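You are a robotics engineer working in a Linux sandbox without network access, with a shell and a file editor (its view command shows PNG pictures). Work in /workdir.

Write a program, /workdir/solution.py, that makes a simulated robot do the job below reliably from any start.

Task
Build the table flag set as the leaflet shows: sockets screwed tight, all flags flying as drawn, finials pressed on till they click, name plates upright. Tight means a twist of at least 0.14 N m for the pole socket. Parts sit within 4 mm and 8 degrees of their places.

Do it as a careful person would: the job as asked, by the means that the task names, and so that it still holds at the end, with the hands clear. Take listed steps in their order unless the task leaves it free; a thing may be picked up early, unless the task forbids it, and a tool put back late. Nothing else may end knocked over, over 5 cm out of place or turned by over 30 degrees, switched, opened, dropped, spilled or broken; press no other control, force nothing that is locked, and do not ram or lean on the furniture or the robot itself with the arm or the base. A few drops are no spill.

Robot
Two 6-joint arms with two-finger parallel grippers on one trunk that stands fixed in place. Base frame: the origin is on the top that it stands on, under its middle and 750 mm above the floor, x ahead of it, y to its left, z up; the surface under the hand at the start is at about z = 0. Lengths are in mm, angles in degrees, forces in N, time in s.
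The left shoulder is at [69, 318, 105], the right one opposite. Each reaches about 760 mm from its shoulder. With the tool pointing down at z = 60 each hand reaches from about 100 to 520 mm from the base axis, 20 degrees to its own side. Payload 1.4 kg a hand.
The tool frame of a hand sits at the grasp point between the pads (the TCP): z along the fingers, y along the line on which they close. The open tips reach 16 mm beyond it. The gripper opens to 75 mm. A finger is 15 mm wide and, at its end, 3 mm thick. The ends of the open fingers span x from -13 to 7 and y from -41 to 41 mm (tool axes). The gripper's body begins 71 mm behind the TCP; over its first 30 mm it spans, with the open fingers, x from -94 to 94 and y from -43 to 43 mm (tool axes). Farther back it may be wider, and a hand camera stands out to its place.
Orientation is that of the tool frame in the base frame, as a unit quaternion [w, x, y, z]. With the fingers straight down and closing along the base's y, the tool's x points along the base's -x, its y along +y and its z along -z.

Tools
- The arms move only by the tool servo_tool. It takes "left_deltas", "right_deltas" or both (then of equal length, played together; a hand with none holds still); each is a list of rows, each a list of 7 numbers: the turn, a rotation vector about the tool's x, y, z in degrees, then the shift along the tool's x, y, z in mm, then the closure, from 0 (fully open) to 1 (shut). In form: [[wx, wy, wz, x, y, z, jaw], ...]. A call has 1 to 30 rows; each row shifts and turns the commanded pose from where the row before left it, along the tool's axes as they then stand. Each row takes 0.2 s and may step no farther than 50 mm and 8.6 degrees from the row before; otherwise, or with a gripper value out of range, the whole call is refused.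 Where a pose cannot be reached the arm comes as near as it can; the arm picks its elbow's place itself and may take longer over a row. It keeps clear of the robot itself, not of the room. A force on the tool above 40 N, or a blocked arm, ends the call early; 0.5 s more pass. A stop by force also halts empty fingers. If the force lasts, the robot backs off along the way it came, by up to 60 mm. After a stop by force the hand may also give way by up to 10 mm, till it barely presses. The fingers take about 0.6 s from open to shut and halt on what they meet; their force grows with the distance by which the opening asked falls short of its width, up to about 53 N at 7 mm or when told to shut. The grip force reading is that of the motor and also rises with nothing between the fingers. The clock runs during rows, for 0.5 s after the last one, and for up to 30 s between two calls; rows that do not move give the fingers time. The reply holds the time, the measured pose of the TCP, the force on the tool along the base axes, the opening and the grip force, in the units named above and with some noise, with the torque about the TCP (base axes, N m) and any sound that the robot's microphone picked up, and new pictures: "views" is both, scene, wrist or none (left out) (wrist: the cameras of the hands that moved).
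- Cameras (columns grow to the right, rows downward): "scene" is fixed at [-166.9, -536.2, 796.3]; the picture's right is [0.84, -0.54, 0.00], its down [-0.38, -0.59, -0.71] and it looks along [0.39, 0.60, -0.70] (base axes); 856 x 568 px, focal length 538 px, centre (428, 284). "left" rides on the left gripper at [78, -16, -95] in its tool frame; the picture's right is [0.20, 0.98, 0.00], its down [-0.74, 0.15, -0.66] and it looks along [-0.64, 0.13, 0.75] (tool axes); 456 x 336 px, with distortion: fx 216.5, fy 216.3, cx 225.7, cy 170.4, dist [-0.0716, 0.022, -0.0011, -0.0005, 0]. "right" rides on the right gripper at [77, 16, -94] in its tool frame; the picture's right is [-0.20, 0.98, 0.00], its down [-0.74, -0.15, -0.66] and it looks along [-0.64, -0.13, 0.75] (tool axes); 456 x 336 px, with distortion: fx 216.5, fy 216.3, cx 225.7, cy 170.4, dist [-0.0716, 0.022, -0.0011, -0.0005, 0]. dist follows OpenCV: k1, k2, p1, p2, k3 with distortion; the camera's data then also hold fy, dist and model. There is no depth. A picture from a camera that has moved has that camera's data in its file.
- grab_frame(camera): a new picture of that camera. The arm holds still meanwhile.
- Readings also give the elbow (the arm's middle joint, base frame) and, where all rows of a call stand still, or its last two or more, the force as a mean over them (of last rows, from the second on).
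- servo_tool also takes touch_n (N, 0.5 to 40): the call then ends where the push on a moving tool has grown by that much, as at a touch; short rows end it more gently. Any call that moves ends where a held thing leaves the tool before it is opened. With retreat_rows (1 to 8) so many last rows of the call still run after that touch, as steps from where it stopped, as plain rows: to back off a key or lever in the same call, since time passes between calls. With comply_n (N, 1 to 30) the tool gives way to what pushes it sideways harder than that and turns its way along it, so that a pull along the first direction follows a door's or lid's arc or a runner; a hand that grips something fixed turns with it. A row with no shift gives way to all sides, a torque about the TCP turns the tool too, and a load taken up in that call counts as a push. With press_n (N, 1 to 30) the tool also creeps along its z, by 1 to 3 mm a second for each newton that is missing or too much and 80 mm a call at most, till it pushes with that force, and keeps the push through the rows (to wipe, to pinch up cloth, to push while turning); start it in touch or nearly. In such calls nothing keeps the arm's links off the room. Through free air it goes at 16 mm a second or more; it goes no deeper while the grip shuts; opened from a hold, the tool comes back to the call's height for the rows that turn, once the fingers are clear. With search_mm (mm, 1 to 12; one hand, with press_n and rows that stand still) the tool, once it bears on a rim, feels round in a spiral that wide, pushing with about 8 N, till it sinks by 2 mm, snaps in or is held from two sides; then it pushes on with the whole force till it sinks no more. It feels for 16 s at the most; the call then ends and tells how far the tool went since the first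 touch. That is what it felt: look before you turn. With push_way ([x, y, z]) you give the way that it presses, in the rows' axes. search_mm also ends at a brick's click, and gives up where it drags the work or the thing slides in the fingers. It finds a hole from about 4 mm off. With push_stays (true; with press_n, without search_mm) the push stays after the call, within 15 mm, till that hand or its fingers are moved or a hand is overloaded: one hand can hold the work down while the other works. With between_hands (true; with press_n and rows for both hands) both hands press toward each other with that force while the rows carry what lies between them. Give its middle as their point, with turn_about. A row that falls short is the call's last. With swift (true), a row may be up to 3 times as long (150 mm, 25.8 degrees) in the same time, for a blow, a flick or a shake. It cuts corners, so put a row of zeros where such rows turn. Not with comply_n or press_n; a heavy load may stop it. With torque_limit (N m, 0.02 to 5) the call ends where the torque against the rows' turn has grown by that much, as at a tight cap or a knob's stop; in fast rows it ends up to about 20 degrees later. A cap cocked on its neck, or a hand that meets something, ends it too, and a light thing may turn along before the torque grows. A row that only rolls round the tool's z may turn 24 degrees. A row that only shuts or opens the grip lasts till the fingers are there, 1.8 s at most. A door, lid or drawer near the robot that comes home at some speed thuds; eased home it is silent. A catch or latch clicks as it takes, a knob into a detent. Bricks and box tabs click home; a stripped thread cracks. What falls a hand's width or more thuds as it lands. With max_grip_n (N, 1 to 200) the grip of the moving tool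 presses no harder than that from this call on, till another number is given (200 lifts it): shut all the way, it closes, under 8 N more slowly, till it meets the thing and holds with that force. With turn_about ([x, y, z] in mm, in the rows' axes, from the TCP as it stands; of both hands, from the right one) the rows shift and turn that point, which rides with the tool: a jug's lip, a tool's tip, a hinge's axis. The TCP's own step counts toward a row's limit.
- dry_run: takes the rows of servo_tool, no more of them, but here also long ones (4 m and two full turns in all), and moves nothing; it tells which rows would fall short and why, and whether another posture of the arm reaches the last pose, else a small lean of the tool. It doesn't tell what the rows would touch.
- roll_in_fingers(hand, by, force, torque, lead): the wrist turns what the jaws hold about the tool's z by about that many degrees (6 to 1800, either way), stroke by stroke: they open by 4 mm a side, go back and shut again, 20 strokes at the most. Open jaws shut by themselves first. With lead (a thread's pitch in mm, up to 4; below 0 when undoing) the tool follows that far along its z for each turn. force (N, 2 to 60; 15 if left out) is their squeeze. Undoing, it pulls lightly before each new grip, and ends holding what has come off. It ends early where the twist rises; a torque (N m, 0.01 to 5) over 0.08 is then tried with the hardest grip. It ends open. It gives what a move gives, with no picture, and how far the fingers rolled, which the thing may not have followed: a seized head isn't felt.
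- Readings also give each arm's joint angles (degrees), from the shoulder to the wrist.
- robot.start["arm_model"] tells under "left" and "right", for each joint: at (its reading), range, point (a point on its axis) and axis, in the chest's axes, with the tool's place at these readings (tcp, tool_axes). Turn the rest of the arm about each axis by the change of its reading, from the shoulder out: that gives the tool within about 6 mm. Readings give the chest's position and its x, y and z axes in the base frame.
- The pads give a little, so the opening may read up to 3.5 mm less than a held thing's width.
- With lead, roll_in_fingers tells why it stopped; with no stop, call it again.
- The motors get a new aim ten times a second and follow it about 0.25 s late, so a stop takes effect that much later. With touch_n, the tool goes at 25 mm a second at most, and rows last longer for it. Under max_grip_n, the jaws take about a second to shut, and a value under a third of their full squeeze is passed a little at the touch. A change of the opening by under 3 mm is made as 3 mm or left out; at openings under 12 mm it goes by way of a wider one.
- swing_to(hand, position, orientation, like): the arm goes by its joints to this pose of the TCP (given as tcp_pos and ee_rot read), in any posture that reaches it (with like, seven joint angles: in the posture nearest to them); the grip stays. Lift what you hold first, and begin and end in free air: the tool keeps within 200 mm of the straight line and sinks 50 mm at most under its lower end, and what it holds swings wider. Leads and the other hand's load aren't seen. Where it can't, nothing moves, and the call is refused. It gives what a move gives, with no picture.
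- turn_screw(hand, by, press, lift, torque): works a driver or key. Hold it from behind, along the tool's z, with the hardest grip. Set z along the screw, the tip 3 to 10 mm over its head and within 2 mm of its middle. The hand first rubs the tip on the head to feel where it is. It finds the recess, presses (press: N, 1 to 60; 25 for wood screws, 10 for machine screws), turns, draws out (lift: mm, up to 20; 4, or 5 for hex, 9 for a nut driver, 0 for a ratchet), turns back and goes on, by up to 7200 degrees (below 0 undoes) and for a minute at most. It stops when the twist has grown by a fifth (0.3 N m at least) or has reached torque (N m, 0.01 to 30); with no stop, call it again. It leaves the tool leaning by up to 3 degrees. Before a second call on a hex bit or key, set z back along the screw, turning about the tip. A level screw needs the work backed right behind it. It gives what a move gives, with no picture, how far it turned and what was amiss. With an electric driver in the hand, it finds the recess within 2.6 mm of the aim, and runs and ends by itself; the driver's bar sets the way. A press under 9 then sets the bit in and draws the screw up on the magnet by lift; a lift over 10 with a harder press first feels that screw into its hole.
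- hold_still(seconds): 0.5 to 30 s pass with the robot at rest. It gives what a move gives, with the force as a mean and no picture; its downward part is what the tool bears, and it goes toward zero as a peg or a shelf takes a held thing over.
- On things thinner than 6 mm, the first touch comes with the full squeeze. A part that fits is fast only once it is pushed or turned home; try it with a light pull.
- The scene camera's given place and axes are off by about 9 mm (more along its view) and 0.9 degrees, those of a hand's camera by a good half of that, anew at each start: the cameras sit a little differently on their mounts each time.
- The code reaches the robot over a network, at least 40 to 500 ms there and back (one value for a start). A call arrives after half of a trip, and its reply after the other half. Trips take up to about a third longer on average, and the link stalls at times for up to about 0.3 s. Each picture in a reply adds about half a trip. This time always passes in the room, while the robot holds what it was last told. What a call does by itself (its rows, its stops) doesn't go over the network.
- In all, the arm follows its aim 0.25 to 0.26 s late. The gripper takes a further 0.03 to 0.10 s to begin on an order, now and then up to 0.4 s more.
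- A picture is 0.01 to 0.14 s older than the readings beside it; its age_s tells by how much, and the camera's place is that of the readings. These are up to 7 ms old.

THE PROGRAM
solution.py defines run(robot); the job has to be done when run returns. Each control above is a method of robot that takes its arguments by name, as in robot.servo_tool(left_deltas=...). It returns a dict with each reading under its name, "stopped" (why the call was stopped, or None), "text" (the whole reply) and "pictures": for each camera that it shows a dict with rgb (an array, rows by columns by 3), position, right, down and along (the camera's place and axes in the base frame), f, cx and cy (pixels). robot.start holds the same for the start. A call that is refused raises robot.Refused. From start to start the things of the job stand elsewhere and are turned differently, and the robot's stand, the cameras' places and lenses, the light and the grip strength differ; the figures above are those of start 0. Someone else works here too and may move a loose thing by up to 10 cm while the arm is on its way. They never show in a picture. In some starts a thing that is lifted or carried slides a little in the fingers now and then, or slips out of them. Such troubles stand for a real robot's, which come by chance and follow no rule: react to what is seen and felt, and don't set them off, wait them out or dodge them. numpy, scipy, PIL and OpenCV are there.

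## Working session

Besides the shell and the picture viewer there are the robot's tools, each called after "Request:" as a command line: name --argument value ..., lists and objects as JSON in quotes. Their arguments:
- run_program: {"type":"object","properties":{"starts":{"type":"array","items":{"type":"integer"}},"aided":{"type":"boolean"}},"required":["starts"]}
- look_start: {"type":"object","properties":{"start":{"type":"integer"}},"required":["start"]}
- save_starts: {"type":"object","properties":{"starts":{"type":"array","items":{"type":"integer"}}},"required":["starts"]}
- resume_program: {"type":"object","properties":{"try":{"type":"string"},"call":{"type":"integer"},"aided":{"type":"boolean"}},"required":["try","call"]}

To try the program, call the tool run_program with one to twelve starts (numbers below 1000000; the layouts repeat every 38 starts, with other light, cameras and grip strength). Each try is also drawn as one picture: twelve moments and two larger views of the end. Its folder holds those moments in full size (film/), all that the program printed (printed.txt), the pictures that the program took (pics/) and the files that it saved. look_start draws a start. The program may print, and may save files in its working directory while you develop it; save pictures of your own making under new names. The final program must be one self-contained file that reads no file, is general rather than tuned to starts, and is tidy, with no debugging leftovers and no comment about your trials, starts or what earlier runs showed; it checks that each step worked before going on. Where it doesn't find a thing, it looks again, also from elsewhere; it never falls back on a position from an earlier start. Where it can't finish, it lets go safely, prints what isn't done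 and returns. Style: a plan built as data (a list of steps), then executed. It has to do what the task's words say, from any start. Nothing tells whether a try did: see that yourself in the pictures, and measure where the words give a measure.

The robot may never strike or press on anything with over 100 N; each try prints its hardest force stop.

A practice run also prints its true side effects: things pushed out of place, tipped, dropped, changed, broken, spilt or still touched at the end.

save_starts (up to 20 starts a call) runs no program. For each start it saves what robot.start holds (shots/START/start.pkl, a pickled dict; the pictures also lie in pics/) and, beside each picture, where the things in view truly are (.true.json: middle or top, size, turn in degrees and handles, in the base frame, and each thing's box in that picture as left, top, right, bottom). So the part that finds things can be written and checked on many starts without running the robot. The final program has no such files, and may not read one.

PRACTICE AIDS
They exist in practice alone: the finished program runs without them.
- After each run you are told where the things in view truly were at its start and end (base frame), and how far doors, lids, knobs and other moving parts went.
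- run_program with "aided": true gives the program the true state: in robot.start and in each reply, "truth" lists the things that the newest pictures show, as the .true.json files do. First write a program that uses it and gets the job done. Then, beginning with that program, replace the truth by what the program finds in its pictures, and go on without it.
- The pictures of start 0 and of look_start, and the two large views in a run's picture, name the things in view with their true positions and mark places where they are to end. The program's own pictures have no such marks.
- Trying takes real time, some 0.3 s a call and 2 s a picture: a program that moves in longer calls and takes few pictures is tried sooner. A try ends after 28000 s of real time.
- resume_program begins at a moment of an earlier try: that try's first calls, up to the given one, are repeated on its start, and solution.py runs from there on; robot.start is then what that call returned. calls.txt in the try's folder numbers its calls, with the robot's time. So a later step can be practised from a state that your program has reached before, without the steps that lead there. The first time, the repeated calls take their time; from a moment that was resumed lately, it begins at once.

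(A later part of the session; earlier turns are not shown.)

```bash
cd /workdir && grep -l GUARDED t*.py e*.py cl.py lc.py; echo ---; cat t79.py | head -50; echo ---; cat t80.py | head -50; echo; cat x4.py | head -40; python t154.py
```

```text
t112.py
t154.py
t47.py
t48.py
e1.py
e2.py
e25.py
e3.py
---
from off import *
import pickle,sys
run,lo,hi=sys.argv[1],int(sys.argv[2]),int(sys.argv[3]); side=sys.argv[4] if len(sys.argv)>4 else 'left'
L=pickle.load(open(f'runs/{run}/log.pkl','rb'))['calls']; n=0
for name,k,r in L:
    if name!='dry_run': n+=1
    if lo<=n<=hi:
        if name=='dry_run': print('   dry',r['text'][:110].replace('\n',' '))
        else: print(n,name,len(k.get('left_deltas',k.get('right_deltas',[]))),np.round(r[side+'_tcp_pos']).tolist(),np.round(r[side+'_joint angles']).astype(int)[[0,1,3,4,5,6]].tolist(),np.round(r[side+'_wrist_force']).tolist(),r['stopped'],r.get('heard'), SHORTFALL.search(r['text']) and r['text'][SHORTFALL.search(r['text']).start():][:100])
---
import build; build.build((),'S.py')
from off import *
from vv import vload,shot,mont
import pickle
run='040_start72'
cell=load(run,358); arm=cell.arms[0]; tray=cell.all(TRAY)[0]
L=pickle.load(open(f'runs/{run}/log.pkl','rb'))['calls']; n=0
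for name,k,r in L:
    if name!='dry_run': n+=1
    if name!='dry_run' and 362<=n<=368:
        rows=np.array(k['left_deltas']); T=links(arm.stated_root,arm.read)[6]
        for w in rows: T=T@twist(np.r_[w[3:6],w[:3]])
        goal=solve_joints(arm.stated_root,T,np.eye(4)) 
        arm.take_readings(r); b=moved_balls(arm.tool,arm.hand(arm.width)); g=tray.distance(b[:,:3])-b[:,3]
        print(n,arm.read.round(1),'aim',goal.round(1),arm.width,'gap',g.min().round(1),carry(inverse(arm.tool),b[g.argmin(),:3][None]).round(),b[g.argmin()].round(),[round(float((s.distance(carry(inverse(tray.pose),b[:,:3]))-b[:,3]).min()),1) for s in TRAY.solids])
ims=[]
for c in (330,334,336,360,362,376):
    v=vload(run,c); im=np.ascontiguousarray(v.rgb[...,::-1])
    for s in TRAY.solids:
        for u in trace([s],tray.pose,v,()).pixels: cv2.circle(im,(int(u[0]),int(u[1])),1,(0,255,0),-1)
    ims.append(cv2.resize(im[::-1,::-1],None,fx=.62,fy=.62,interpolation=cv2.INTER_AREA))
cv2.imwrite('v/a.png',mont(ims,3))

import pickle,time
def run(robot):
    cell=Cell(robot)
    for arm in cell.arms: cell.rise(arm)
    for arm in cell.arms: cell.go(arm,mirrored(PARKED,arm.side)); arm.renew_aim()
    rng=np.random.default_rng(int(robot.start['left_tcp_pos'][0]*10)); out=[]; t0=time.time()
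    while time.time()-t0<330:
        arm=cell.arms[rng.integers(2)]
        q=rng.uniform((-120,-70,95,-30,-80,-116),(120,45,174,87,80,116))
        if rng.random()<.6: q[3]=rng.uniform(50,87)
        T=links(arm.stated_root,q)[6]
        if T[2,3]<5 or T[2,Z]>0.4 or T[0,3]<-20: continue
        qs=np.linspace(arm.aim,q,31); tools=links(arm.stated_root,qs)[:,6]
        steps=untwist(inverse(tools[:-1])@tools[1:]); rows=[[*map(float,s[3:]),*map(float,s[:3]),0.6] for s in steps]
        try: r=robot.dry_run(**{arm.name+'_deltas':rows})
        except robot.Refused as e: print('refused',e); continue
        out.append((arm.side,qs,{k:v for k,v in r.items() if k!='pictures'}))
    pickle.dump(out,open('dry.pkl','wb')); print(len(out))
things other ownbody ownshoulder feet othershoulder elbow wrist
left 17.3 202 143
    [  3.6 311.2   5.1  66.5  -0.8 289.8 153.9 184.9] [-11.9   3.2  36.3] tool z [-0.4  0.3 -0.9] x [-0.3  0.9  0.4] tcp [128.6 193.1  20.4] read [126.4 180.   17.2]
    [  3.2 263.2   6.8  74.6  -3.4 275.7 149.8 196.1] [-11.9   0.   37.9] tool z [-0.2  0.5 -0.8] x [-0.3  0.8  0.6] tcp [126.2 190.4  20.1] read [121.8 178.7  15.6]
    [  7.8 274.4  -0.5  67.   -3.8 280.5 156.2 178.9] [-12.3   0.   36.3] tool z [-0.2  0.4 -0.9] x [-0.3  0.8  0.4] tcp [125.6 191.8  20.8] read [121.9 179.   17.3]
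    [  4.3 314.2   2.3  62.5  -4.5 293.  155.1 181.1] [-11.9   3.2  32.3] tool z [-0.4  0.3 -0.9] x [-0.3  0.9  0.4] tcp [127.1 196.7  21.1] read [125.  183.6  17.9]
left 38 14 14
    [-10.3 376.5  32.3   2.7 -13.1 375.8 174.6 124.6] [-9.5  1.9 19. ] tool z [-0.4  0.  -0.9] x [-0.8 -0.4  0.4] tcp [120.7 208.7  21.2] read [125.8 196.6  21.4]
    [-13.1 385.6  34.9   7.8 -13.2 380.8 172.  135.3] [-9.2  3.1 19. ] tool z [-0.5 -0.  -0.9] x [-0.8 -0.4  0.5] tcp [121.9 209.3  20.9] read [127.1 197.9  20.2]
    [ -0.9 369.3  28.8  -1.9 -13.2 370.7 176.8 113.6] [-9.7  0.7 19. ] tool z [-0.3  0.1 -0.9] x [-0.9 -0.4  0.3] tcp [119.6 208.2  21.4] read [124.1 195.2  22.3]
    [  4.  364.1  25.5  -6.  -13.4 365.6 178.7 103.1] [-9.7 -0.6 19. ] tool z [-0.2  0.1 -1. ] x [-0.9 -0.4  0.1] tcp [118.4 207.7  21.4] read [122.  193.9  22.9]
left 27 204 104
    [  3.6 380.5 -10.6  24.8 -17.7 338.6 168.6 139.3] [-10.8   6.3   6. ] tool z [-0.5 -0.  -0.9] x [-0.4  0.9  0.2] tcp [120.  221.9  25. ] read [122.6 208.7  23.5]
    [  3.2 369.1  -4.2  33.4 -17.9 329.2 163.4 155.5] [-10.8   6.3   7.7] tool z [-0.6  0.1 -0.8] x [-0.3  0.9  0.3] tcp [120.6 220.4  24.7] read [121.8 207.5  22.1]
    [  1.1 358.9   4.2  41.7 -18.3 320.5 158.3 170.4] [-10.7   6.2   9.3] tool z [-0.6  0.2 -0.8] x [-0.2  0.9  0.4] tcp [121.1 218.9  24.2] read [120.9 206.6  20.7]
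    [  4.1 392.9 -19.8  16.1 -17.6 348.6 173.8 122.3] [-10.6   6.1   4.4] tool z [-0.5 -0.2 -0.9] x [-0.4  0.9  0.1] tcp [119.3 223.4  25.1] read [123.3 210.1  24.7]
right 17.3 202 48
    [  6.5  41.6 164.8 349.  -15.4 -16.7 106.2 370.5] [-10.3   0.   41.1] tool z [-0.2  0.6 -0.8] x [ 0.3 -0.7 -0.7] tcp [127.3 187.8  17.9] read [140.6 181.8  22.6]
    [  3.6  39.7 165.  350.4 -17.1 -18.  106.2 371.5] [-7.3  0.  40.4] tool z [-0.2  0.6 -0.8] x [ 0.3 -0.7 -0.7] tcp [126.8 189.   15.1] read [140.1 183.1  19.8]
    [  2.2  35.9 159.7 360.1 -18.7 -14.8  97.8 391.4] [-9.   2.4 30.4] tool z [-0.5  0.6 -0.6] x [ 0.1 -0.7 -0.7] tcp [125.4 198.7  18.6] read [137.7 194.   23.1]
    [  3.1  39.7 154.6 360.2 -13.9 -18.9  84.2 402.5] [-10.    2.7  37.1] tool z [-0.5  0.5 -0.7] x [ 0.2 -0.8 -0.6] tcp [128.2 192.5  18.3] read [140.4 186.6  23.5]
right 38 14 7
    [  3.7  26.6 137.5 372.1 -14.3 -29.4  44.7 434.5] [-9.2 -3.1 19. ] tool z [ 0.   0.2 -1. ] x [-0.9 -0.4 -0.1] tcp [116.1 206.9  20.9] read [131.6 200.9  29. ]
    [  3.   25.3 145.2 367.4 -14.9 -29.6  58.8 421.8] [-8.7 -4.3 19. ] tool z [ 0.2  0.3 -0.9] x [-0.9 -0.3 -0.3] tcp [115.  206.5  20.5] read [131.1 200.6  28.8]
    [  2.9   2.1 140.5 343.5 -29.2 -33.4  65.4 404.3] [-9.5  1.9 19. ] tool z [-0.1  0.2 -1. ] x [ 0.9  0.4 -0. ] tcp [120.7 208.7  21.3] read [137.4 200.1  30.2]
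    [  1.5  -3.4 147.2 341.4 -30.2 -33.6  75.2 395.8] [-9.7  0.6 19. ] tool z [ 0.   0.2 -1. ] x [0.9 0.4 0.1] tcp [119.5 208.2  21.4] read [136.6 200.   30.9]
right 27 204 32
    [ -1.3  21.4 159.5 372.6 -28.7 -29.2  91.9 402.6] [-9.   2.4 15.4] tool z [-0.5  0.6 -0.6] x [ 0.1 -0.7 -0.7] tcp [119.8 212.3  21.5] read [132.5 207.9  26.5]
    [ -2.9  19.7 159.8 373.8 -31.6 -31.   92.  403.4] [-6.2  1.7 14.3] tool z [-0.5  0.6 -0.6] x [ 0.1 -0.7 -0.7] tcp [118.5 213.5  18.9] read [131.2 209.2  24. ]
    [ -2.8  20.9 166.5 365.7 -35.8 -31.1 109.7 375.4] [-9.3  0.  15.4] tool z [-0.3  0.7 -0.7] x [ 0.3 -0.6 -0.7] tcp [117.6 211.3  21.8] read [131.5 206.6  26.6]
    [ -1.3  17.6 153.5 379.5 -29.9 -41.   73.8 420. ] [-10.    2.7  14.1] tool z [-0.5  0.5 -0.7] x [ 0.2 -0.8 -0.6] tcp [119.6 213.4  22.7] read [132.5 207.9  28.7]
```

```bash
cd /workdir && cat t47.py; echo ----; cat t48.py; echo ---; ls runs/*/dry.pkl; sed -n 1,80p src/e_calibration.py
```

```text
from off import *
import off
cell=off.load('036_start49',865); arm=cell.arms[1]
read=np.array([97.3,-63.2,144,33.6,54.7,22.5]); q=arm.build.true_joints(read,0)
for f in (0,9,12,15,20,27):
    a=q+arm.push_offset(q,f); tool=arm.frames(a)[6]; body=arm.body(a); g=moved_balls(tool,GUARDED_HULL)
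    print(f,a,tool[:3,3],[round(float(gap_between(g,body[k:k+1])),0) for k in range(8)],gap_between(g,GUARDED_FEET).round(),gap_to_things(np.concatenate([g,body[4:]]),[MAST]).round())
print(arm.body(q)[:14].round())
sp=Space(arm,[],cell.arms[0],mirrored(PARKED,1),arm.hand(15,load=False))
for f in (0,9,12,15,20,27):
    a=q+arm.push_offset(q,f); body=arm.body(a); tool=arm.frames(a)[6]
    print(f,sp.clearance(a),'wrist-shoulder',gap_between(body[14:],body[:3]).round(),gap_between(body[14:],body[3:8]).round(),'hand',gap_between(moved_balls(tool,sp.hand),body[:3]).round(),gap_between(moved_balls(tool,sp.hand),body[3:8]).round())
import pickle,re
# data from dry runs: first short row vs model
D=[]
for fn in ('0','1'):
    for s,qs,r in pickle.load(open(f'runs/034_start{fn}/dry.pkl','rb')):
        m=re.search(r"\(row (\d+): ([^;]*);",r['text']); k=int(m.group(1)) if m else 31
        a=cell.arms[s<0]; sp=Space(a,[MAST],cell.other(a),mirrored(PARKED,-s),a.hand(30,load=False))
        if m and 'body' in m.group(2): D.append((sp.clearance(a.build.true_joints(qs[k],0))[0],*qs[k]))
D=np.array(D); print(len(D),np.percentile(D[:,0],[50,80,90,95,99])); print(D[D[:,0]>12][:14])
----
from off import *
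import off
cell=off.load('036_start54',260)
s=cell.loose(SOCKET)[0]; print(s.pose[:3,3],s.middle(),s.pose[:3,2],[ (t.kind.name,t.pose[:3,3]) for t in cell.things if length(t.middle()-s.middle())<200])
s.pose=squared_up(s.pose)
for arm in cell.arms:
  for grips in (SOCKET_GRIPS,SOCKET_END_GRIPS):
    tools=s.pose@grips.tools; hand=work_hand(arm,grips)
    a=np.flatnonzero((np.abs(tools[:,2,Y])<.55)&(tools[:,2,Z]<.2)&above_table(tools,hand)); c=reach_costs(arm,tools[a],35); b=a[np.isfinite(c)]
    sp=cell.space(arm,hand,[s]); r=room_costs(sp,tools[b],35) if len(b) else []
    print(arm.name,grips.width,len(a),len(b),np.isfinite(r).sum())
    if len(b):
        q=arm.solve(tools[b]); cl=sp.clearance(q); e=Space(arm,[],cell.other(arm),mirrored(PARKED,-arm.side),hand).clearance(q); o=np.argsort(-cl)[:4]
        print(cl[o],e[o],'max self',e.max(),q[o],sep='\n')
arm=cell.arms[0]; grips=SOCKET_GRIPS; tools=s.pose@grips.tools; hand=work_hand(arm,grips)
a=np.flatnonzero((np.abs(tools[:,2,Y])<.55)&(tools[:,2,Z]<.2)&above_table(tools,hand)); c=reach_costs(arm,tools[a],35); T=tools[a[np.isfinite(c)]]
sp=cell.space(arm,hand,[s])
out=np.array([sp.clearance(np.nan_to_num(arm.solve(x))) for x in (T,T@shift(z=-20),T@shift(z=-40),shift(z=17)@T,shift(z=35)@T,shift(25,0,15)@T)]).T
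o=np.argsort(-out[:,:5].min(1))[:6]; print(np.c_[out[o],arm.solve(T[o]),lean(inverse(s.pose)@T[o])])
o=np.argsort(-out[:,[0,1,5]].min(1))[:4]; print(np.c_[out[o],arm.solve(T[o])])
q=arm.solve(T[o[:1]]@shift(z=-40)); tool=arm.frames(q)[:,6]; body=arm.body(q); h=moved_balls(tool,hand); g=moved_balls(tool,GUARDED_HULL)
print(gap_between(h,body[:,:3]),gap_between(h,body[:,3:12]),gap_between(g,body[:,2:3]),gap_between(g,GUARDED_FEET))
---
runs/034_start0/dry.pkl
runs/034_start1/dry.pkl


# ---------------------------------------------------------------- calibration

class Build:
    """How one arm and its camera truly stand, given what its motors read.

    The values are joint zero errors, bending under weight, gear play, and small errors of the arm's foot and hand."""
    USUAL = np.array([0] * 6 + [0, 0.04, 0.1, 0.2, 0.85, 0.05] + [0.14, 0.02, 0.02, 0.05, 0.06, 0.05]
                     + [0, 0, -2, 0, -0.9, 0] + [0, 0, -1.1, 0, 0, 0])
    SPREAD = np.array([1, 1, 1, 3, 2, 2] + [0.01, 0.04, 0.08, 0.15, 0.4, 0.3] + [0.04] * 6
                      + [2, 3, 2, 0.4, 0.4, 0.01] + [0.5, 0.1, 0.5, 0.25, 0.25, 0.25])

    def __init__(self, side, mount, values=USUAL):
        self.side, self.mount, self.values = side, mount, values
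        self.zero, self.bending, self.play, foot, hand = np.split(values, 5)
        self.root = shift(60, 300 * side) @ twist(foot)
        self.tool = TOOL @ shift(*hand[:3])
        self.camera = shift(z=TIP) @ twist(np.r_[0, 0, 0, hand[3:]]) @ shift(z=-TIP) @ mount

    def true_joints(self, read, way, weight=None):
        return read + self.zero + self.bending * (weight_torques(read) if weight is None else weight) - self.play * way

    def read_joints(self, true, way):
        return true - self.zero - self.bending * weight_torques(true - self.zero) + self.play * way


def table_image(view, low, scale, height=8.0):
    """The homography from pixels of a plan of the table (scale pixels a mm, from the corner low) to the view's pixels."""
    to_camera = inverse(view.camera) @ shift(low[0], low[1], height)
    lens = np.array([[FOCAL, 0, CENTRE[0]], [0, FOCAL, CENTRE[1]], [0, 0, 1]])
    return lens @ to_camera[:3, [0, 1, 3]] @ np.diag([1 / scale, 1 / scale, 1])


def find_features(view):
    """Rays and codes of features, found in the picture itself and in the picture laid flat on the table."""
    sift = cv2.SIFT_create(900, contrastThreshold=0.012, enable_precise_upscale=True)
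    grey, usable = cv2.cvtColor(view.rgb, cv2.COLOR_RGB2GRAY), view.open_area(5).astype(np.uint8)
    grey = cv2.convertScaleAbs(grey, alpha=150 / np.median(grey[usable > 0]))
    ahead = view.camera[:2, 3] + 150 * view.camera[:2, Z]
    warp, size = table_image(view, ahead - 330, 0.7), (460, 460)
    plan, plan_usable = (cv2.warpPerspective(a, warp, size, flags=cv2.INTER_LINEAR | cv2.WARP_INVERSE_MAP) for a in (grey, usable))
    plan_usable[(np.dstack([*np.meshgrid(np.arange(460), np.arange(460)), np.ones(size)]) @ warp[2]) < 50] = 0
    rays, codes = [np.zeros((0, 2))], [np.zeros((0, 128), np.float32)]
    for image, mask, back in ((grey, usable, np.eye(3)), (plan, cv2.erode(plan_usable, np.ones((7, 7), np.uint8)), warp)):
        points, found = sift.detectAndCompute(image, mask)
        if points:
            rays.append(to_rays(cv2.perspectiveTransform(np.array([[p.pt for p in points]]), back)[0])[:, :2])
            codes.append(np.sqrt(found / found.sum(1, keepdims=True)))
    return np.concatenate(rays), np.concatenate(codes)


def match_features(features, cameras, doubt):
    """Features that several cameras see, if those point right to within doubt degrees.

    Gives each sighting's view, feature and ray."""
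    ways = [unit(np.column_stack([rays, np.ones(len(rays))]) @ camera[:3, :3].T) for (rays, _), camera in zip(features, cameras)]
    firsts = np.cumsum([0] + [len(way) for way in ways])
    pairs = [np.zeros((0, 2), int)]
    for i, j in itertools.combinations(range(len(cameras)), 2):
        if min(len(ways[i]), len(ways[j])) < 20 or cameras[i][:3, Z] @ cameras[j][:3, Z] < -0.2:
            continue
        alike = features[i][1] @ features[j][1].T
        nearest, mine = alike.argmax(1), np.arange(len(alike))
        best = alike[mine, nearest]
        mutual = alike.max(0)[nearest] <= best
        alike[mine, nearest] = 0
        baseline, theirs = unit(cameras[j][:3, 3] - cameras[i][:3, 3]), ways[j][nearest]
        aside = np.degrees(np.abs((unit(np.cross(ways[i], baseline)) * theirs).sum(1)))
        meeting = (ways[i] - theirs) @ baseline > -np.radians(doubt)
        clear = (1 - best) < (0.6 if doubt > 2 else 0.85) * (1 - alike.max(1))
        mine = np.flatnonzero(mutual & clear & meeting & (aside < doubt) & (best > 0.88))
        if doubt > 2 and len(mine) >= 12:
            agree = cv2.findEssentialMat(features[i][0][mine], features[j][0][nearest[mine]], np.eye(3), cv2.RANSAC, 0.99, 1 / FOCAL, 200)[1]
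            mine = mine[:0] if agree is None else mine[agree[:, 0] > 0]
        if len(mine) >= (11 if doubt > 2 else 5):
            pairs.append(np.column_stack([firsts[i] + mine, firsts[j] + nearest[mine]]))
    pairs = np.concatenate(pairs)
    graph = sparse.coo_matrix((np.ones(len(pairs)), pairs.T), (firsts[-1], firsts[-1]))
    feature = csgraph.connected_components(graph, directed=False)[1]
```

```bash
cd /workdir && cat > t155.py <<'EOF'
from off import *
import re,collections
cell=load('051_start117',320)
def guards(side,q):
    root=shift(60,300*side); fr=links(root,q); g=moved_balls(fr[:,6],GUARDED_HULL)
    sh=moved_balls(fr[:,0],LINK_BALLS[0])[:,2:3]
    return np.column_stack([gap_between(g,sh),gap_between(g,GUARDED_FEET)])
rows=[];why=collections.Counter()
for fn in ('0','1'):
    for s,qs,r in pickle.load(open(f'runs/034_start{fn}/dry.pkl','rb')):
        m=re.search(r"\(row (\d+): ([^;]*);",r['text']); k=int(m.group(1)) if m else 31
        why[re.sub(r'[\d.]+','#',m.group(2)) if m else None]+=1
        G=guards(s,qs)
        ok=G[1:k]   # rows accepted
        rows.append((k, ok[:,0].min() if len(ok) else 99, ok[:,1].min() if len(ok) else 99, *(G[k] if m else (np.nan,np.nan)), bool(m and 'body' in m.group(2))))
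R=np.array(rows,float); print(len(R),why)
print('accepted min feet gap pct',np.percentile(R[:,2],[0.1,0.5,1,2,5,10]))
print('accepted min shoulder gap pct',np.percentile(R[:,1],[0.1,0.5,1,2,5,10]))
b=R[R[:,5]>0]; f=b[b[:,4]<b[:,3]]; print('refused (feet nearest)',len(f),np.percentile(f[:,4],[5,25,50,75,90,95]))
f=b[b[:,4]>=b[:,3]]; print('refused (shoulder nearest)',len(f),np.percentile(f[:,3],[5,25,50,75,90,95]))
print(r['text'])
EOF
python t155.py
```

```text
2638 Counter({None: 1818, "the arm would meet the robot's body": 816, "the arm can't take that pose from this posture": 2, 'the arm would meet the other arm': 2})
accepted min feet gap pct [-38.7 -22.6 -18.8 -11.8  -0.6   9.3]
accepted min shoulder gap pct [-13.2  -9.1  -7.   -4.8  -1.3   3.6]
refused (feet nearest) 362 [-30.4 -16.5  -6.   16.8  68.8 109.4]
refused (shoulder nearest) 454 [-13.9  -8.9  -3.   38.5  64.   72.8]
right hand would fall short: row 20, 21, 22, 23, 24, 25, 26, 27, 28, 29, 30 (row 20: the arm would meet the robot's body; short by 15.0 mm and 6.0 degrees; no clear posture reaches the last pose from here)
```

```bash
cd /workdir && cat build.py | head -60
cat > x10.py <<'EOF'

import pickle,time,os
def run(robot):
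    cell=Cell(robot)
    for arm in cell.arms: cell.rise(arm)
    for arm in cell.arms: cell.go(arm,mirrored(PARKED,arm.side)); arm.renew_aim()
    opening={0:75,1:30,7:0}[int(os.getcwd().split('start')[-1])]
    arm=cell.arms[0]; arm.set_opening(opening); arm.set_opening(opening); arm.renew_aim()
    rng=np.random.default_rng(5); out=[]; t0=time.time()
    while time.time()-t0<200:
        ang=rng.uniform(-115,20); 
        foot=np.array([60,300+np.clip(rng.uniform(-130,20),-72,72),0]); way=np.array([np.cos(np.radians(ang*(foot[1]<229))),np.sin(np.radians(ang*(foot[1]<229))),0])
        R=turn(Z,rng.uniform(0,360))@turn(Y,180-rng.uniform(0,55))@turn(Z,rng.uniform(0,360)); z=rng.uniform(12,30)
        tools=np.array([shift(*(foot+way*d+(0,0,z)))@R for d in np.linspace(135,50,24)])
        qs=solve_joints(arm.stated_root,tools,TOOL)
        ok=np.nan_to_num(np.minimum(qs-JOINT_LOW,JOINT_HIGH-qs).min(1),nan=-9)>1
        n=np.cumprod(ok).sum()
        if n<14: continue
        up=solve_joints(arm.stated_root,shift(z=60)@tools[0],TOOL)
        if not np.isfinite(up).all(): continue
        qs=np.concatenate([np.linspace(arm.aim,np.clip(up,JOINT_LOW+1,JOINT_HIGH-1),6),qs[:n]])
        try: r=robot.dry_run(**arm.rows(arm.steps(qs)))
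        except robot.Refused as e: continue
        out.append((arm.side,qs,r['text']))
    pickle.dump(out,open('dry.pkl','wb')); print(len(out),arm.width)
EOF
python build.py x10.py && python - <<'EOF'
import S,inspect
print(inspect.getsource(S.solve_joints)[:600]); print(inspect.getsource(S.links)); print(S.JOINT_LOW,S.JOINT_HIGH)
EOF
```

```text
import sys,glob,ast
def strip(s):
    """drops the indented debugging prints"""
    lines=s.split('\n'); gone=set()
    for n in ast.walk(ast.parse(s)):
        if isinstance(n,ast.Expr) and isinstance(n.value,ast.Call) and getattr(n.value.func,'id','')=='print' and lines[n.lineno-1].lstrip().startswith(('print("    ','print(f"    ')):
            gone|=set(range(n.lineno-1,n.end_lineno))
    return '\n'.join(l for i,l in enumerate(lines) if i not in gone)
def build(extra=(),out='solution.py',final=False):
    s=''.join(open(f).read() for f in sorted(glob.glob('/workdir/src/*.py')))
    if final: s=strip(s); compile(s,out,'exec')
    for f in extra: s+='\n\n'+open(f).read()
    open('/workdir/'+out,'w').write(s)
if __name__=='__main__':
    build(sys.argv[1:],final=not sys.argv[1:]); build((),'S.py'); build((),'final.py',True)
def solve_joints(root, goal, tool=TOOL):
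    """The joint angles that give a tool pose, elbow up; NaN where it is too far."""
    T = inverse(root @ JOINT_STEPS[0]) @ goal @ inverse(tool)
    swing = np.arctan2(T[..., 1, 3], T[..., 0, 3])
    T = turn(Z, -np.degrees(swing)) @ T
    pitch = (np.arctan2(T[..., 0, 2], T[..., 2, 2]) + 1) % (2 * np.pi) - 1
    out = T[..., 0, 3] - JOINT_STEPS[1][0, 3] - WRIST * np.sin(pitch)
    up = T[..., 2, 3] - WRIST * np.cos(pitch)
    a, b = UPPER_ARM, np.hypot(FOREARM, ELBOW_STEP)
    cosine = (out ** 2 + up ** 2 - a ** 2 - b ** 2) / (2 * a * b)
    bend = n
def links(root, q, tool=TOOL):
    """The frames of the six links and of the tool, for joint angles q."""
    q, frames, T = np.asarray(q, float), [], root
    for k in range(6):
        T = T @ JOINT_STEPS[k] @ turn(JOINT_AXES[k], q[..., k])
        frames.append(T)
    return np.stack(frames + [T @ tool], -3)

[-148.  -88.    2.  -88.  -82. -118.] [148. 118. 175.  88.  82. 118.]
```

Request:
run_program --starts '[0,1,7]'

```text
start 0: the program ran to its end; ended at 178 s after 548 calls; force stops 0; side effects: none; picture: runs/053_start0/film.png
truly, at the start (base frame, mm): flag set base middle [219.0, 100.0, 17.0], turned -174.0 degrees; flag pole middle [238.0, 465.0, 87.0], turned -90.0 degrees; chinese table flag middle [247.0, -346.0, 4.0], turned -171.0 degrees; flag pole middle [298.0, 465.0, 87.0], turned -90.0 degrees; office flag middle [239.0, -163.0, 12.0], turned -144.0 degrees; flag pole middle [358.0, 465.0, 87.0], turned -90.0 degrees; german table flag middle [376.0, -219.0, 12.0], turned 120.0 degrees; china name plate middle [298.0, -285.0, 25.0], turned 0.0 degrees; germany name plate middle [298.0, -250.0, 25.0], turned 0.0 degrees; pole socket middle [187.0, 399.0, 17.0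], turned -153.0 degrees; finial middle [383.0, 323.0, 16.0], turned 55.0 degrees; pole socket middle [174.0, 508.0, 12.0], turned -162.0 degrees; finial middle [202.0, 450.0, 16.0], turned -22.0 degrees; pole socket middle [191.0, 294.0, 16.0], turned 174.0 degrees; finial middle [256.0, 432.0, 16.0], turned -6.0 degrees; yellow lead middle [453.0, -285.0, 7.0]
truly, at the end (base frame, mm): flag set base middle [219.0, 100.0, 17.0], turned -174.0 degrees; flag pole middle [238.0, 465.0, 87.0], turned -90.0 degrees; chinese table flag middle [247.0, -346.0, 4.0], turned -171.0 degrees; flag pole middle [298.0, 465.0, 87.0], turned -90.0 degrees; office flag middle [239.0, -163.0, 12.0], turned -144.0 degrees; flag pole middle [358.0, 465.0, 87.0], turned -90.0 degrees; german table flag middle [376.0, -219.0, 12.0], turned 120.0 degrees; china name plate middle [298.0, -285.0, 25.0], turned 0.0 degrees; germany name plate middle [298.0, -250.0, 25.0], turned 0.0 degrees; pole socket middle [187.0, 399.0, 17.0], turned -153.0 degrees; finial middle [383.0, 323.0, 16.0], turned 55.0 degrees; pole socket middle [174.0, 508.0, 12.0], turned -162.0 degrees; finial middle [202.0, 450.0, 16.0], turned -22.0 degrees; pole socket middle [191.0, 294.0, 16.0], turned 174.0 degrees; finial middle [256.0, 432.0, 16.0], turned -6.0 degrees; pole board middle [298.0, 395.0, 18.0], turned -90.0 degrees
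533 74.9

start 1: the program ran to its end; ended at 139 s after 730 calls; force stops 0; side effects: none; picture: runs/053_start1/film.png
truly, at the start (base frame, mm): flag set base middle [275.0, 12.0, 17.0], turned -11.0 degrees; flag pole middle [288.0, 365.0, 87.0], turned -90.0 degrees; chinese table flag middle [410.0, -263.0, 12.0], turned -45.0 degrees; flag pole middle [348.0, 365.0, 87.0], turned -90.0 degrees; office flag middle [252.0, -185.0, 9.0], turned -121.0 degrees; flag pole middle [408.0, 365.0, 87.0], turned -90.0 degrees; german table flag middle [348.0, -252.0, 37.0], turned -90.0 degrees; china name plate middle [348.0, -385.0, 25.0], turned 0.0 degrees; germany name plate middle [348.0, -350.0, 25.0], turned 0.0 degrees; pole socket middle [362.0, 282.0, 20.0], turned 97.0 degrees; finial middle [307.0, 431.0, 8.0], turned -62.0 degrees; pole socket middle [457.0, 192.0, 16.0], turned -7.0 degrees; finial middle [385.0, 207.0, 16.0], turned -125.0 degrees; pole socket middle [447.0, 260.0, 22.0], turned 57.0 degrees; finial middle [232.0, 227.0, 8.0], turned 34.0 degrees; pole board middle [348.0, 295.0, 18.0], turned -90.0 degrees
truly, at the end (base frame, mm): flag set base middle [275.0, 12.0, 17.0], turned -11.0 degrees; flag pole middle [288.0, 365.0, 87.0], turned -90.0 degrees; chinese table flag middle [410.0, -263.0, 12.0], turned -45.0 degrees; flag pole middle [348.0, 365.0, 87.0], turned -90.0 degrees; office flag middle [252.0, -185.0, 9.0], turned -121.0 degrees; flag pole middle [408.0, 365.0, 87.0], turned -90.0 degrees; german table flag middle [348.0, -252.0, 37.0], turned -90.0 degrees; china name plate middle [348.0, -385.0, 25.0], turned 0.0 degrees; germany name plate middle [348.0, -350.0, 25.0], turned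 0.0 degrees; pole socket middle [362.0, 282.0, 20.0], turned 97.0 degrees; finial middle [307.0, 431.0, 8.0], turned -62.0 degrees; pole socket middle [457.0, 192.0, 16.0], turned -7.0 degrees; finial middle [385.0, 207.0, 16.0], turned -125.0 degrees; pole socket middle [447.0, 260.0, 22.0], turned 57.0 degrees; flag board middle [348.0, -295.0, 21.0], turned -90.0 degrees; pole board middle [348.0, 295.0, 18.0], turned -90.0 degrees
715 30.1

start 7: the program ran to its end; ended at 100 s after 911 calls; force stops 0; side effects: none; picture: runs/053_start7/film.png
truly, at the start (base frame, mm): flag set base middle [281.0, -149.0, 17.0], turned 178.0 degrees; flag pole middle [288.0, 165.0, 87.0], turned -90.0 degrees; chinese table flag middle [446.0, -571.0, 8.0], turned 90.0 degrees; flag pole middle [348.0, 165.0, 87.0], turned -90.0 degrees; office flag middle [92.0, -460.0, 4.0], turned 45.0 degrees; flag pole middle [408.0, 165.0, 87.0], turned -90.0 degrees; german table flag middle [320.0, -466.0, 37.0], turned 66.0 degrees; china name plate middle [315.0, -578.0, 25.0], turned -15.0 degrees; germany name plate middle [323.0, -544.0, 25.0], turned -15.0 degrees; pole socket middle [243.0, -8.0, 17.0], turned -166.0 degrees; finial middle [441.0, 198.0, 17.0], turned -19.0 degrees; pole socket middle [348.0, 25.0, 27.0], turned -90.0 degrees; finial middle [228.0, 166.0, 8.0], turned -61.0 degrees; pole socket middle [441.0, -43.0, 12.0], turned -84.0 degrees; finial middle [202.0, 60.0, 8.0], turned -1.0 degrees; yellow t-shirt middle [484.0, 354.0, 50.0], its own corners (two of the hem, then the upper outer ends) [[526.0, 449.0, 6.0], [508.0, 420.0, 6.0], [445.0, 451.0, 34.0], [458.0, 449.0, 8.0]], the middle of its top edge [462.0, 296.0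, 84.0], 12% lying open
truly, at the end (base frame, mm): flag set base middle [281.0, -149.0, 17.0], turned 178.0 degrees; flag pole middle [288.0, 165.0, 87.0], turned -90.0 degrees; chinese table flag middle [446.0, -571.0, 8.0], turned 90.0 degrees; flag pole middle [348.0, 165.0, 87.0], turned -90.0 degrees; office flag middle [92.0, -460.0, 4.0], turned 45.0 degrees; flag pole middle [408.0, 165.0, 87.0], turned -90.0 degrees; german table flag middle [320.0, -466.0, 37.0], turned 66.0 degrees; china name plate middle [315.0, -578.0, 25.0], turned -15.0 degrees; germany name plate middle [323.0, -544.0, 25.0], turned -15.0 degrees; pole socket middle [243.0, -8.0, 17.0], turned -166.0 degrees; finial middle [441.0, 198.0, 17.0], turned -19.0 degrees; finial middle [202.0, 60.0, 8.0], turned -1.0 degrees; flag board middle [337.0, -491.0, 21.0], turned -105.0 degrees; yellow t-shirt middle [484.0, 354.0, 50.0], its own corners (two of the hem, then the upper outer ends) [[526.0, 449.0, 6.0], [508.0, 420.0, 6.0], [445.0, 451.0, 34.0], [458.0, 449.0, 8.0]], the middle of its top edge [462.0, 296.0, 84.0], 12% lying open; shirt basket middle [478.0, 350.0, 30.0], turned -90.0 degrees; yellow plug middle [503.0, -375.0, 12.0], turned 89.0 degrees
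896 0.0
```

```bash
cd /workdir && cp solution_049.py solution.py && cat > t156.py <<'EOF'
from off import *
import re,collections
def guards(q):
    fr=links(shift(60,300),q); g=moved_balls(fr[:,6],GUARDED_HULL)
    sh=moved_balls(fr[:,0],LINK_BALLS[0])[:,2:3]
    return np.column_stack([gap_between(g,sh),gap_between(g,GUARDED_FEET)])
K={}
for st,op in ((0,75),(1,30),(7,0)):
    D=pickle.load(open(f'runs/053_start{st}/dry.pkl','rb')); rows=[]
    for s,qs,t in D:
        m=re.search(r"\(row (\d+): ([^;]*);.*?short by ([\d.]+)",t); k=int(m.group(1)) if m else len(qs)
        G=guards(qs); rows.append((k,len(qs),*G[k-1],bool(m),float(m.group(3)) if m else 0))
    R=np.array(rows,float); K[op]=R
    b=R[(R[:,4]>0)&(R[:,0]>6)]; f=b[b[:,3]<b[:,2]]
    print(op,len(R),len(b),'last accepted feet gap',np.percentile(f[:,3],[5,25,50,75,95]),'short by',np.percentile(f[:,5],[5,50,95]))
n=min(map(len,K.values()))
print(np.percentile(K[30][:n,0]-K[75][:n,0],[5,25,50,75,95]),np.percentile(K[0][:n,0]-K[75][:n,0],[5,25,50,75,95]))
EOF
python t156.py
```

```text
75 533 290 last accepted feet gap [-18.2  -8.   -2.    7.2  33.1] short by [3. 5. 6.]
30 715 468 last accepted feet gap [-31.3 -24.3 -15.5  -5.9  30.6] short by [3. 5. 7.]
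0 896 544 last accepted feet gap [-40.4 -29.3 -18.9   2.6  37.2] short by [3. 5. 7.]
[0. 0. 1. 5. 8.] [ 0.   0.   2.   7.  11.4]
```

```bash
cd /workdir && sed -n 120,160p src/b_shapes.py && cat > t157.py <<'EOF'
from off import *
import re
from scipy.optimize import least_squares
ref=[];acc=[]
for fn,op in (('053_start0',75),('053_start1',30),('053_start7',0),('034_start0',75),('034_start1',75)):
    for s,qs,t in pickle.load(open(f'runs/{fn}/dry.pkl','rb')):
        t=t if isinstance(t,str) else t['text']
        m=re.search(r"\(row (\d+): ([^;]*);.*?short by ([\d.]+)",t); k=int(m.group(1)) if m else len(qs)
        fr=links(shift(60,0),qs)
        if m and 'body' in m.group(2) and fn[1]=='5' and k>7: ref.append((fr[k,6],fr[k,0],op,float(m.group(3)),qs[k]))
        for j in (k-1,k-3):
            if j>0: acc.append((fr[j,6],fr[j,0],op,0,qs[j]))
def arr(L): return [np.array(x) for x in zip(*L)]
ref,acc=arr(ref),arr(acc); print(len(ref[0]),len(acc[0]))
pickle.dump((ref,acc),open('v/guard.pkl','wb'))
def hull(p,w):
    w=w[:,None]/2; one=np.ones_like(w); B=[]
    for s in (1,-1):
        B.append(np.hstack([p[0]*one,s*(w+p[1]),p[2]*one,p[3]*one]))
        B.append(np.hstack([p[4]*one,s*(p[15]*w+p[5]),p[6]*one,p[7]*one]))
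    B.append(np.hstack([p[8]*one,0*one,p[9]*one,p[10]*one]))
    return np.stack(B,1)
def gaps(p,D):
    T,R,w=D[:3]; B=hull(p,w); c=np.einsum('nij,nkj->nki',T[:,:3,:3],B[...,:3])+T[:,None,:3,3]
    near=np.stack([np.full(c.shape[:2],60.),c[...,1].clip(-p[11],p[11]),np.full(c.shape[:2],p[12])],-1)
    feet=(length(c-near)-B[...,3]-p[13]); sh=moved_balls(R,LINK_BALLS[0])[:,2]
    return feet.min(1),(length(c-sh[:,None,:3])-B[...,3]-p[14]).min(1),feet.argmin(1)
def res(p):
    a=np.minimum(*gaps(p,ref)[:2])+ref[3]; b=np.minimum(np.minimum(*gaps(p,acc)[:2])+3,0)
    return np.r_[a,b,0.3*(p-p0)/s0]
p0=np.array([-10,-4.5,4,23, -10,37,-61,31, -55,-64,66, 72,10,48,48, 0.]); s0=np.r_[np.ones(15),0.02]; s0[13]=0.02
for tag,p in (('now',p0),('fit',least_squares(res,p0,loss='cauchy',f_scale=2).x)):
    a=np.minimum(*gaps(p,ref)[:2])+ref[3]; b=np.minimum(*gaps(p,acc)[:2])+3
    print(tag,p.round(1))
    for w in (75,30,0): print('  ',w,'refused',np.percentile(a[ref[2]==w],[2,10,25,50,75,90,98]),'accepted',np.percentile(b[acc[2]==w],[0.5,2,5,10]))
    print(np.bincount(gaps(p,ref)[2]))
    far=a>12; print('unexplained',far.mean(),ref[4][far].mean(0),ref[4][far].std(0))
EOF
python t157.py
```

```text
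FINGER = np.array([(TIP, 5.8, -5.6, 2.7), (-11.5, 6, -28.5, 7.4), (-38, 6, -47, 18.5), (-50, 6, -90, 23), (-62, 6, -92, 23)])
FINGER_PIECES = {side: [Solid([(x, side * y, z) for z, front, back, thick in FINGER[k:k + 2] for x in (front, back) for y in (0, thick)], "grip")
                        for k in range(4)] for side in (1, -1)}
PALM = box((-94, 13), (-45, 45), (-105, -52))


def finger_balls():
    balls = []
    for z, count in ((14.3, 4), (10, 4), (5, 4), (0, 4), (-6, 5), (-13, 5), (-21, 4), (-30, 4), (-40, 4), (-54, 6)):
        front, back, thick = (np.interp(-z, -FINGER[:, 0], FINGER[:, k]) for k in (1, 2, 3))
        balls += [(x, thick / 2, z, thick / 2) for x in np.linspace(front - thick / 2, back + thick / 2, count)]
    return np.array(balls)


FINGER_BALLS = finger_balls()
SHUT_FINGERS = np.concatenate([FINGER_BALLS, FINGER_BALLS * (1, -1, 1, 1)])
FINGER_HULL = np.array([(-5, 0, 0, 22), (-25, 0, -35, 38)])
HAND_BALLS = np.array([(x, y, -73, 14) for x in (-82, -56, -30, -4) for y in (-31, -10, 10, 31)]
                      + [(-83, y, -100, 14) for y in (-25, 0, 25)] + [(-44, 0, z, 32) for z in (-100, -130, -165)]
                      + [(x, 0, -122 + (x + 15) / 8, 13) for x in (-5, 15, 35, 55, 70)])
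# The robot keeps this wider hull of a hand off its own shoulders and feet, and then falls short of the pose asked.
GUARDED_HULL = np.array([(-10, 33, 4, 23), (-10, -33, 4, 23), (-10, 37, -61, 31), (-10, -37, -61, 31), (-55, 0, -64, 66)])
GUARDED_FEET = np.array([(60, 300 * side + y, 10, 48) for side in (1, -1) for y in (-72, -36, 0, 36, 72)])
LINK_BALLS = (np.array([(0, 0, -75, 50), (5, 0, -35, 46), (20, 0, 0, 48)]),
              np.array([(0, 0, z, 38) for z in (50, 95, 140, 185, 225)] + [(0, 0, 264, 48)]),
              np.array([(-35, 0, 35, 42)] + [(-60, 0, z, 33) for z in (75, 115, 155, 195)] + [(-60, 0, 245, 38)]),
              np.array([(0, 0, 74, 34), (-58, 0, 74, 40), (-45, 0, 35, 30)]))


def moved_balls(T, balls):
    centres = carry(T, balls[:, :3])
    return np.concatenate([centres, np.broadcast_to(balls[:, 3:], centres.shape[:-1] + (1,))], -1)


def gripper_balls(side, width):
    fingers = FINGER_BALLS + (0, width / 2, 0, 0)
    return np.concatenate([fingers, fingers * (1, -1, 1, 1), HAND_BALLS, [(88, -18 * side, -107, 24)]])


def gripper_pieces(tool, width):
    return [(PALM, tool)] + [(piece, tool @ shift(y=side * width / 2)) for side in (1, -1) for piece in FINGER_PIECES[side]]
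1293 9564
now [-10.   -4.5   4.   23.  -10.   37.  -61.   31.  -55.  -64.   66.   72.   10.   48.   48.    0. ]
   75 refused [-18.2 -10.1  -4.6  -0.7   4.8  24.1  45.8] accepted [-18.2  -8.6  -2.2   3. ]
   30 refused [-24.8 -21.7 -17.5 -10.7  -2.4  19.7  47. ] accepted [-24.2 -22.1 -19.9 -16.4]
   0 refused [-31.2 -25.5 -20.2 -14.1  -1.8  23.7  46.3] accepted [-31.4 -27.1 -23.3 -20.5]
[337 179 337 140 300]
unexplained 0.1430781129156999 [-24.4  -5.  141.1  57.7   6.6   9.7] [34.3 16.4  7.4  8.3 20.1 20.8]
fit [ -7.5   0.8 -18.2  14.3  -6.6  14.4 -64.   14.5 -25.3 -82.7  39.8  69.7  39.7  48.   51.7   0.9]
   75 refused [-4.7 -1.9 -0.1  2.3 11.3 31.  53.1] accepted [-3.2  0.2  3.3  8.7]
   30 refused [-4.1 -2.1 -0.4  1.9  7.9 32.6 53.9] accepted [-3.3 -1.5 -0.4  1.2]
   0 refused [-4.6 -2.5 -0.2  3.6 12.5 38.7 58. ] accepted [-4.  -2.2 -0.5  1.4]
[383 159 358 147 246]
unexplained 0.23279195668986852 [-29.6  -6.5 142.3  59.8   3.6  14. ] [37.3 16.6  6.9  8.6 18.4 43.5]
```

```bash
cd /workdir && cat > t158.py <<'EOF'
from off import *
from scipy.optimize import least_squares
import sys
ref,acc=pickle.load(open('v/guard.pkl','rb'))
keep=(acc[0][:,0,3]<260); acc=[a[keep] for a in acc]; print(len(acc[0]))
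# hull balls: (x,y,z,r, follows opening, mirrored)
H0=np.array([(-5,1,0,14),(-10,1,-25,16),(-12,5,-55,20),(-50,5,-55,20),(-25,10,-80,35),(-60,10,-75,35)],float); FOLLOW=np.array([1,1,1,1,0,0])
def hull(H,w):
    B=np.repeat(H[None],len(w),0); B[...,1]+=FOLLOW*w[:,None]/2
    return np.concatenate([B,B*(1,-1,1,1)],1)
def gaps(p,D):
    H=p[:H0.size].reshape(-1,4); L,zc,r,xc,sx,sz,sr,tz,tr=p[H0.size:]
    T,R,w=D[:3]; B=hull(H,w); c=np.einsum('nij,nkj->nki',T[:,:3,:3],B[...,:3])+T[:,None,:3,3]
    near=np.stack([np.full(c.shape[:2],xc),c[...,1].clip(-L,L),np.full(c.shape[:2],zc)],-1)
    feet=length(c-near)-B[...,3]-r
    sh=carry(R,[(sx,0,sz)])[:,0]; s1=length(c-sh[:,None])-B[...,3]-sr
    s2=length(c-(60,0,tz))-B[...,3]-tr
    return np.stack([feet,s1,s2],1)
def g(p,D): return gaps(p,D).min((1,2))
def res(p): return np.r_[g(p,ref)+ref[3],np.minimum(g(p,acc)+3,0),0.15*(p-p0)]
p0=np.r_[H0.ravel(),70,30,48,60,20,0,50,60,50]
p=p0
for fs in (10,4,2): p=least_squares(res,p,loss='cauchy',f_scale=fs,max_nfev=40).x
a=g(p,ref)+ref[3]; b=g(p,acc)+3
print(p[:H0.size].reshape(-1,4),p[H0.size:])
for w in (75,30,0): print('  ',w,'refused',np.percentile(a[ref[2]==w],[2,10,25,50,75,90,98]),'accepted',np.percentile(b[acc[2]==w],[0.5,2,5,10]))
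G=gaps(p,ref); print(np.bincount(G.min(2).argmin(1)),np.bincount(G.min(1).argmin(1)))
far=a>8; print('unexplained',far.mean(),ref[4][far].mean(0),ref[4][far].std(0))
print(np.c_[a[far],ref[2][far],ref[3][far],ref[0][far][:,:3,3],ref[4][far]][::8])
pickle.dump(p,open('v/guardp.pkl','wb'))
EOF
time python t158.py
```

```text
8090
[[  0.9  -0.3  -2.2   9.9]
 [  3.4  14.  -34.6   8.9]
 [ -4.9  14.7 -64.1  17.1]
 [-45.4  -0.2 -48.3  26.8]
 [-17.5  13.5 -82.6  32.1]
 [-69.2  14.3 -77.   29. ]] [73.3 40.6 39.1 62.8 21.1 -4.2 44.7 47.5 45.5]
   75 refused [-4.9 -2.4 -0.5  1.   4.4 29.4 53. ] accepted [-3.6 -0.4  2.   5.7]
   30 refused [-4.  -1.9 -0.2  1.5  4.7 30.9 53.7] accepted [-2.8 -1.6 -0.3  0.9]
   0 refused [-4.3 -2.5 -0.9  2.1  6.8 36.3 57.8] accepted [-3.7 -2.  -0.6  0.8]
[568 703  22] [ 61 112 145  73 254  50  79 125 122  69 180  23]
unexplained 0.21655065738592422 [-28.3  -6.9 142.5  58.8   4.8  12.8] [35.2 17.2  7.5  8.5 19.2 32.7]
[[  18.2   75.     6.   132.2  -21.2   12.9    0.1  -11.   147.1   60.9    3.7  -14. ]
 [   8.    75.     5.   150.7  -97.8   19.2  -43.   -22.2  146.1   53.3   12.1   35.8]
 [  41.4   75.     5.   172.8   17.3   26.    26.9   -7.9  140.2   61.    11.7   -2.8]
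 [  38.4   75.     6.   183.9  -20.8   14.6  -14.   -14.7  143.7   55.3    4.4   30.9]
 [  54.5   75.     3.   187.6   -4.7   22.3  -21.3    2.6  134.9   62.6  -10.9   14. ]
 [  56.3   75.     4.   122.2 -147.8   13.1  -53.3  -12.6  142.7   47.2   12.7   -2.6]
 [  28.3   75.     6.   176.5  -30.3   22.3   37.6    6.4  145.1   59.3   35.2    1.4]
 [  31.7   30.     7.   154.3  -12.7   13.9  -41.     8.5  139.9   63.8  -12.7   21.7]
 [   9.2   30.     5.   176.5  -61.9   19.4  -61.7  -31.6  154.2   55.7  -11.7   66.7]
 [  23.7   30.     6.   150.7  -11.    13.7  -45.4    4.8  143.    62.7  -13.6   24.5]
 [  34.    30.     5.   151.9 -130.9   14.3  -76.9   -7.   140.9   50.   -17.2   14.7]
 [  44.7   30.     3.   158.    -7.3   29.8    1.2    6.1  133.7   69.5    8.    18.4]
 [  67.    30.     3.   111.6 -188.7   18.9  -96.5    0.8  134.    49.   -27.7   -6.8]
 [  12.6   30.     5.   133.9 -142.    18.9  -74.5  -37.4  154.9   41.2   -3.5   31.8]
 [  19.3   30.     4.    88.7 -130.1   20.   -84.    -7.8  138.7   57.1   -7.7   -9.5]
 [  37.3   30.     6.   108.5 -152.9   23.   -85.4   -9.1  138.1   52.5  -11.5    3.8]
 [  14.6   30.     6.   150.7  -53.7   17.2  -44.9  -26.5  149.7   57.4    0.2   37.1]
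 [  31.2   30.     6.   135.9  -42.    28.3    4.4   24.5  132.5   74.    21.7   19.6]
 [   8.8   30.     5.   124.7  -68.8   20.6  -49.3    4.8  136.    79.    13.   104.1]
 [  35.8    0.     7.   161.7   13.3   12.8  -14.9  -11.1  145.6   58.5  -20.8  -29. ]
 [  12.9    0.     6.   117.4  -66.8   26.9  -53.3   12.9  132.9   70.9   -0.3    6.8]
 [  64.3    0.     4.   187.6  -32.4   15.3  -44.6    9.7  135.4   61.5  -20.8   10.4]
 [  44.1    0.     5.   151.9 -130.9   14.3  -76.9   -7.   140.9   50.   -17.2   14.7]
 [  50.7    0.     4.   176.5  -43.    18.5  -55.1   18.   133.1   66.5  -29.2  -15.1]
 [  12.6    0.     6.   105.9 -117.7   16.4  -80.4   -6.9  139.9   57.9   -2.5   24.8]
 [  15.9    0.     3.   116.5 -128.    18.   -79.5  -20.7  146.2   51.1   -3.9   28.3]
 [  27.5    0.     5.   127.7 -142.9   27.6  -58.9  -43.6  155.2   43.4   14.2   35.7]
 [  31.5    0.     3.   135.9   17.9   13.8  -17.4   18.4  137.2   67.7  -18.7  -19.1]
 [  36.6    0.     4.   139.6  -60.5   13.4   -3.9   25.4  132.2   69.7   24.1   18.7]
 [  18.2    0.     5.   158.   -44.8   23.3    2.9  -26.6  150.    56.7   14.1  -12.2]
 [  70.1    0.     4.   176.5  -33.    12.8  -10.5    5.5  134.1   62.3    8.    15.7]
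 [  31.7    0.     6.   133.3 -125.3   18.6  -72.4  -14.1  142.4   52.5   -4.9   23.8]
 [  21.7    0.     6.   161.3  -81.3   26.9  -11.   -37.1  153.6   51.1   16.8  -17. ]
 [  48.6    0.     3.    37.6 -190.1   20.1  -58.5   -0.3  144.1   42.8   51.8   26.8]
 [  14.4    0.     4.   111.6 -117.    12.4  -58.4  -14.1  144.    54.8   14.7   35.8]]
real	1m8.587s
user	1m17.088s
sys	0m0.199s
```

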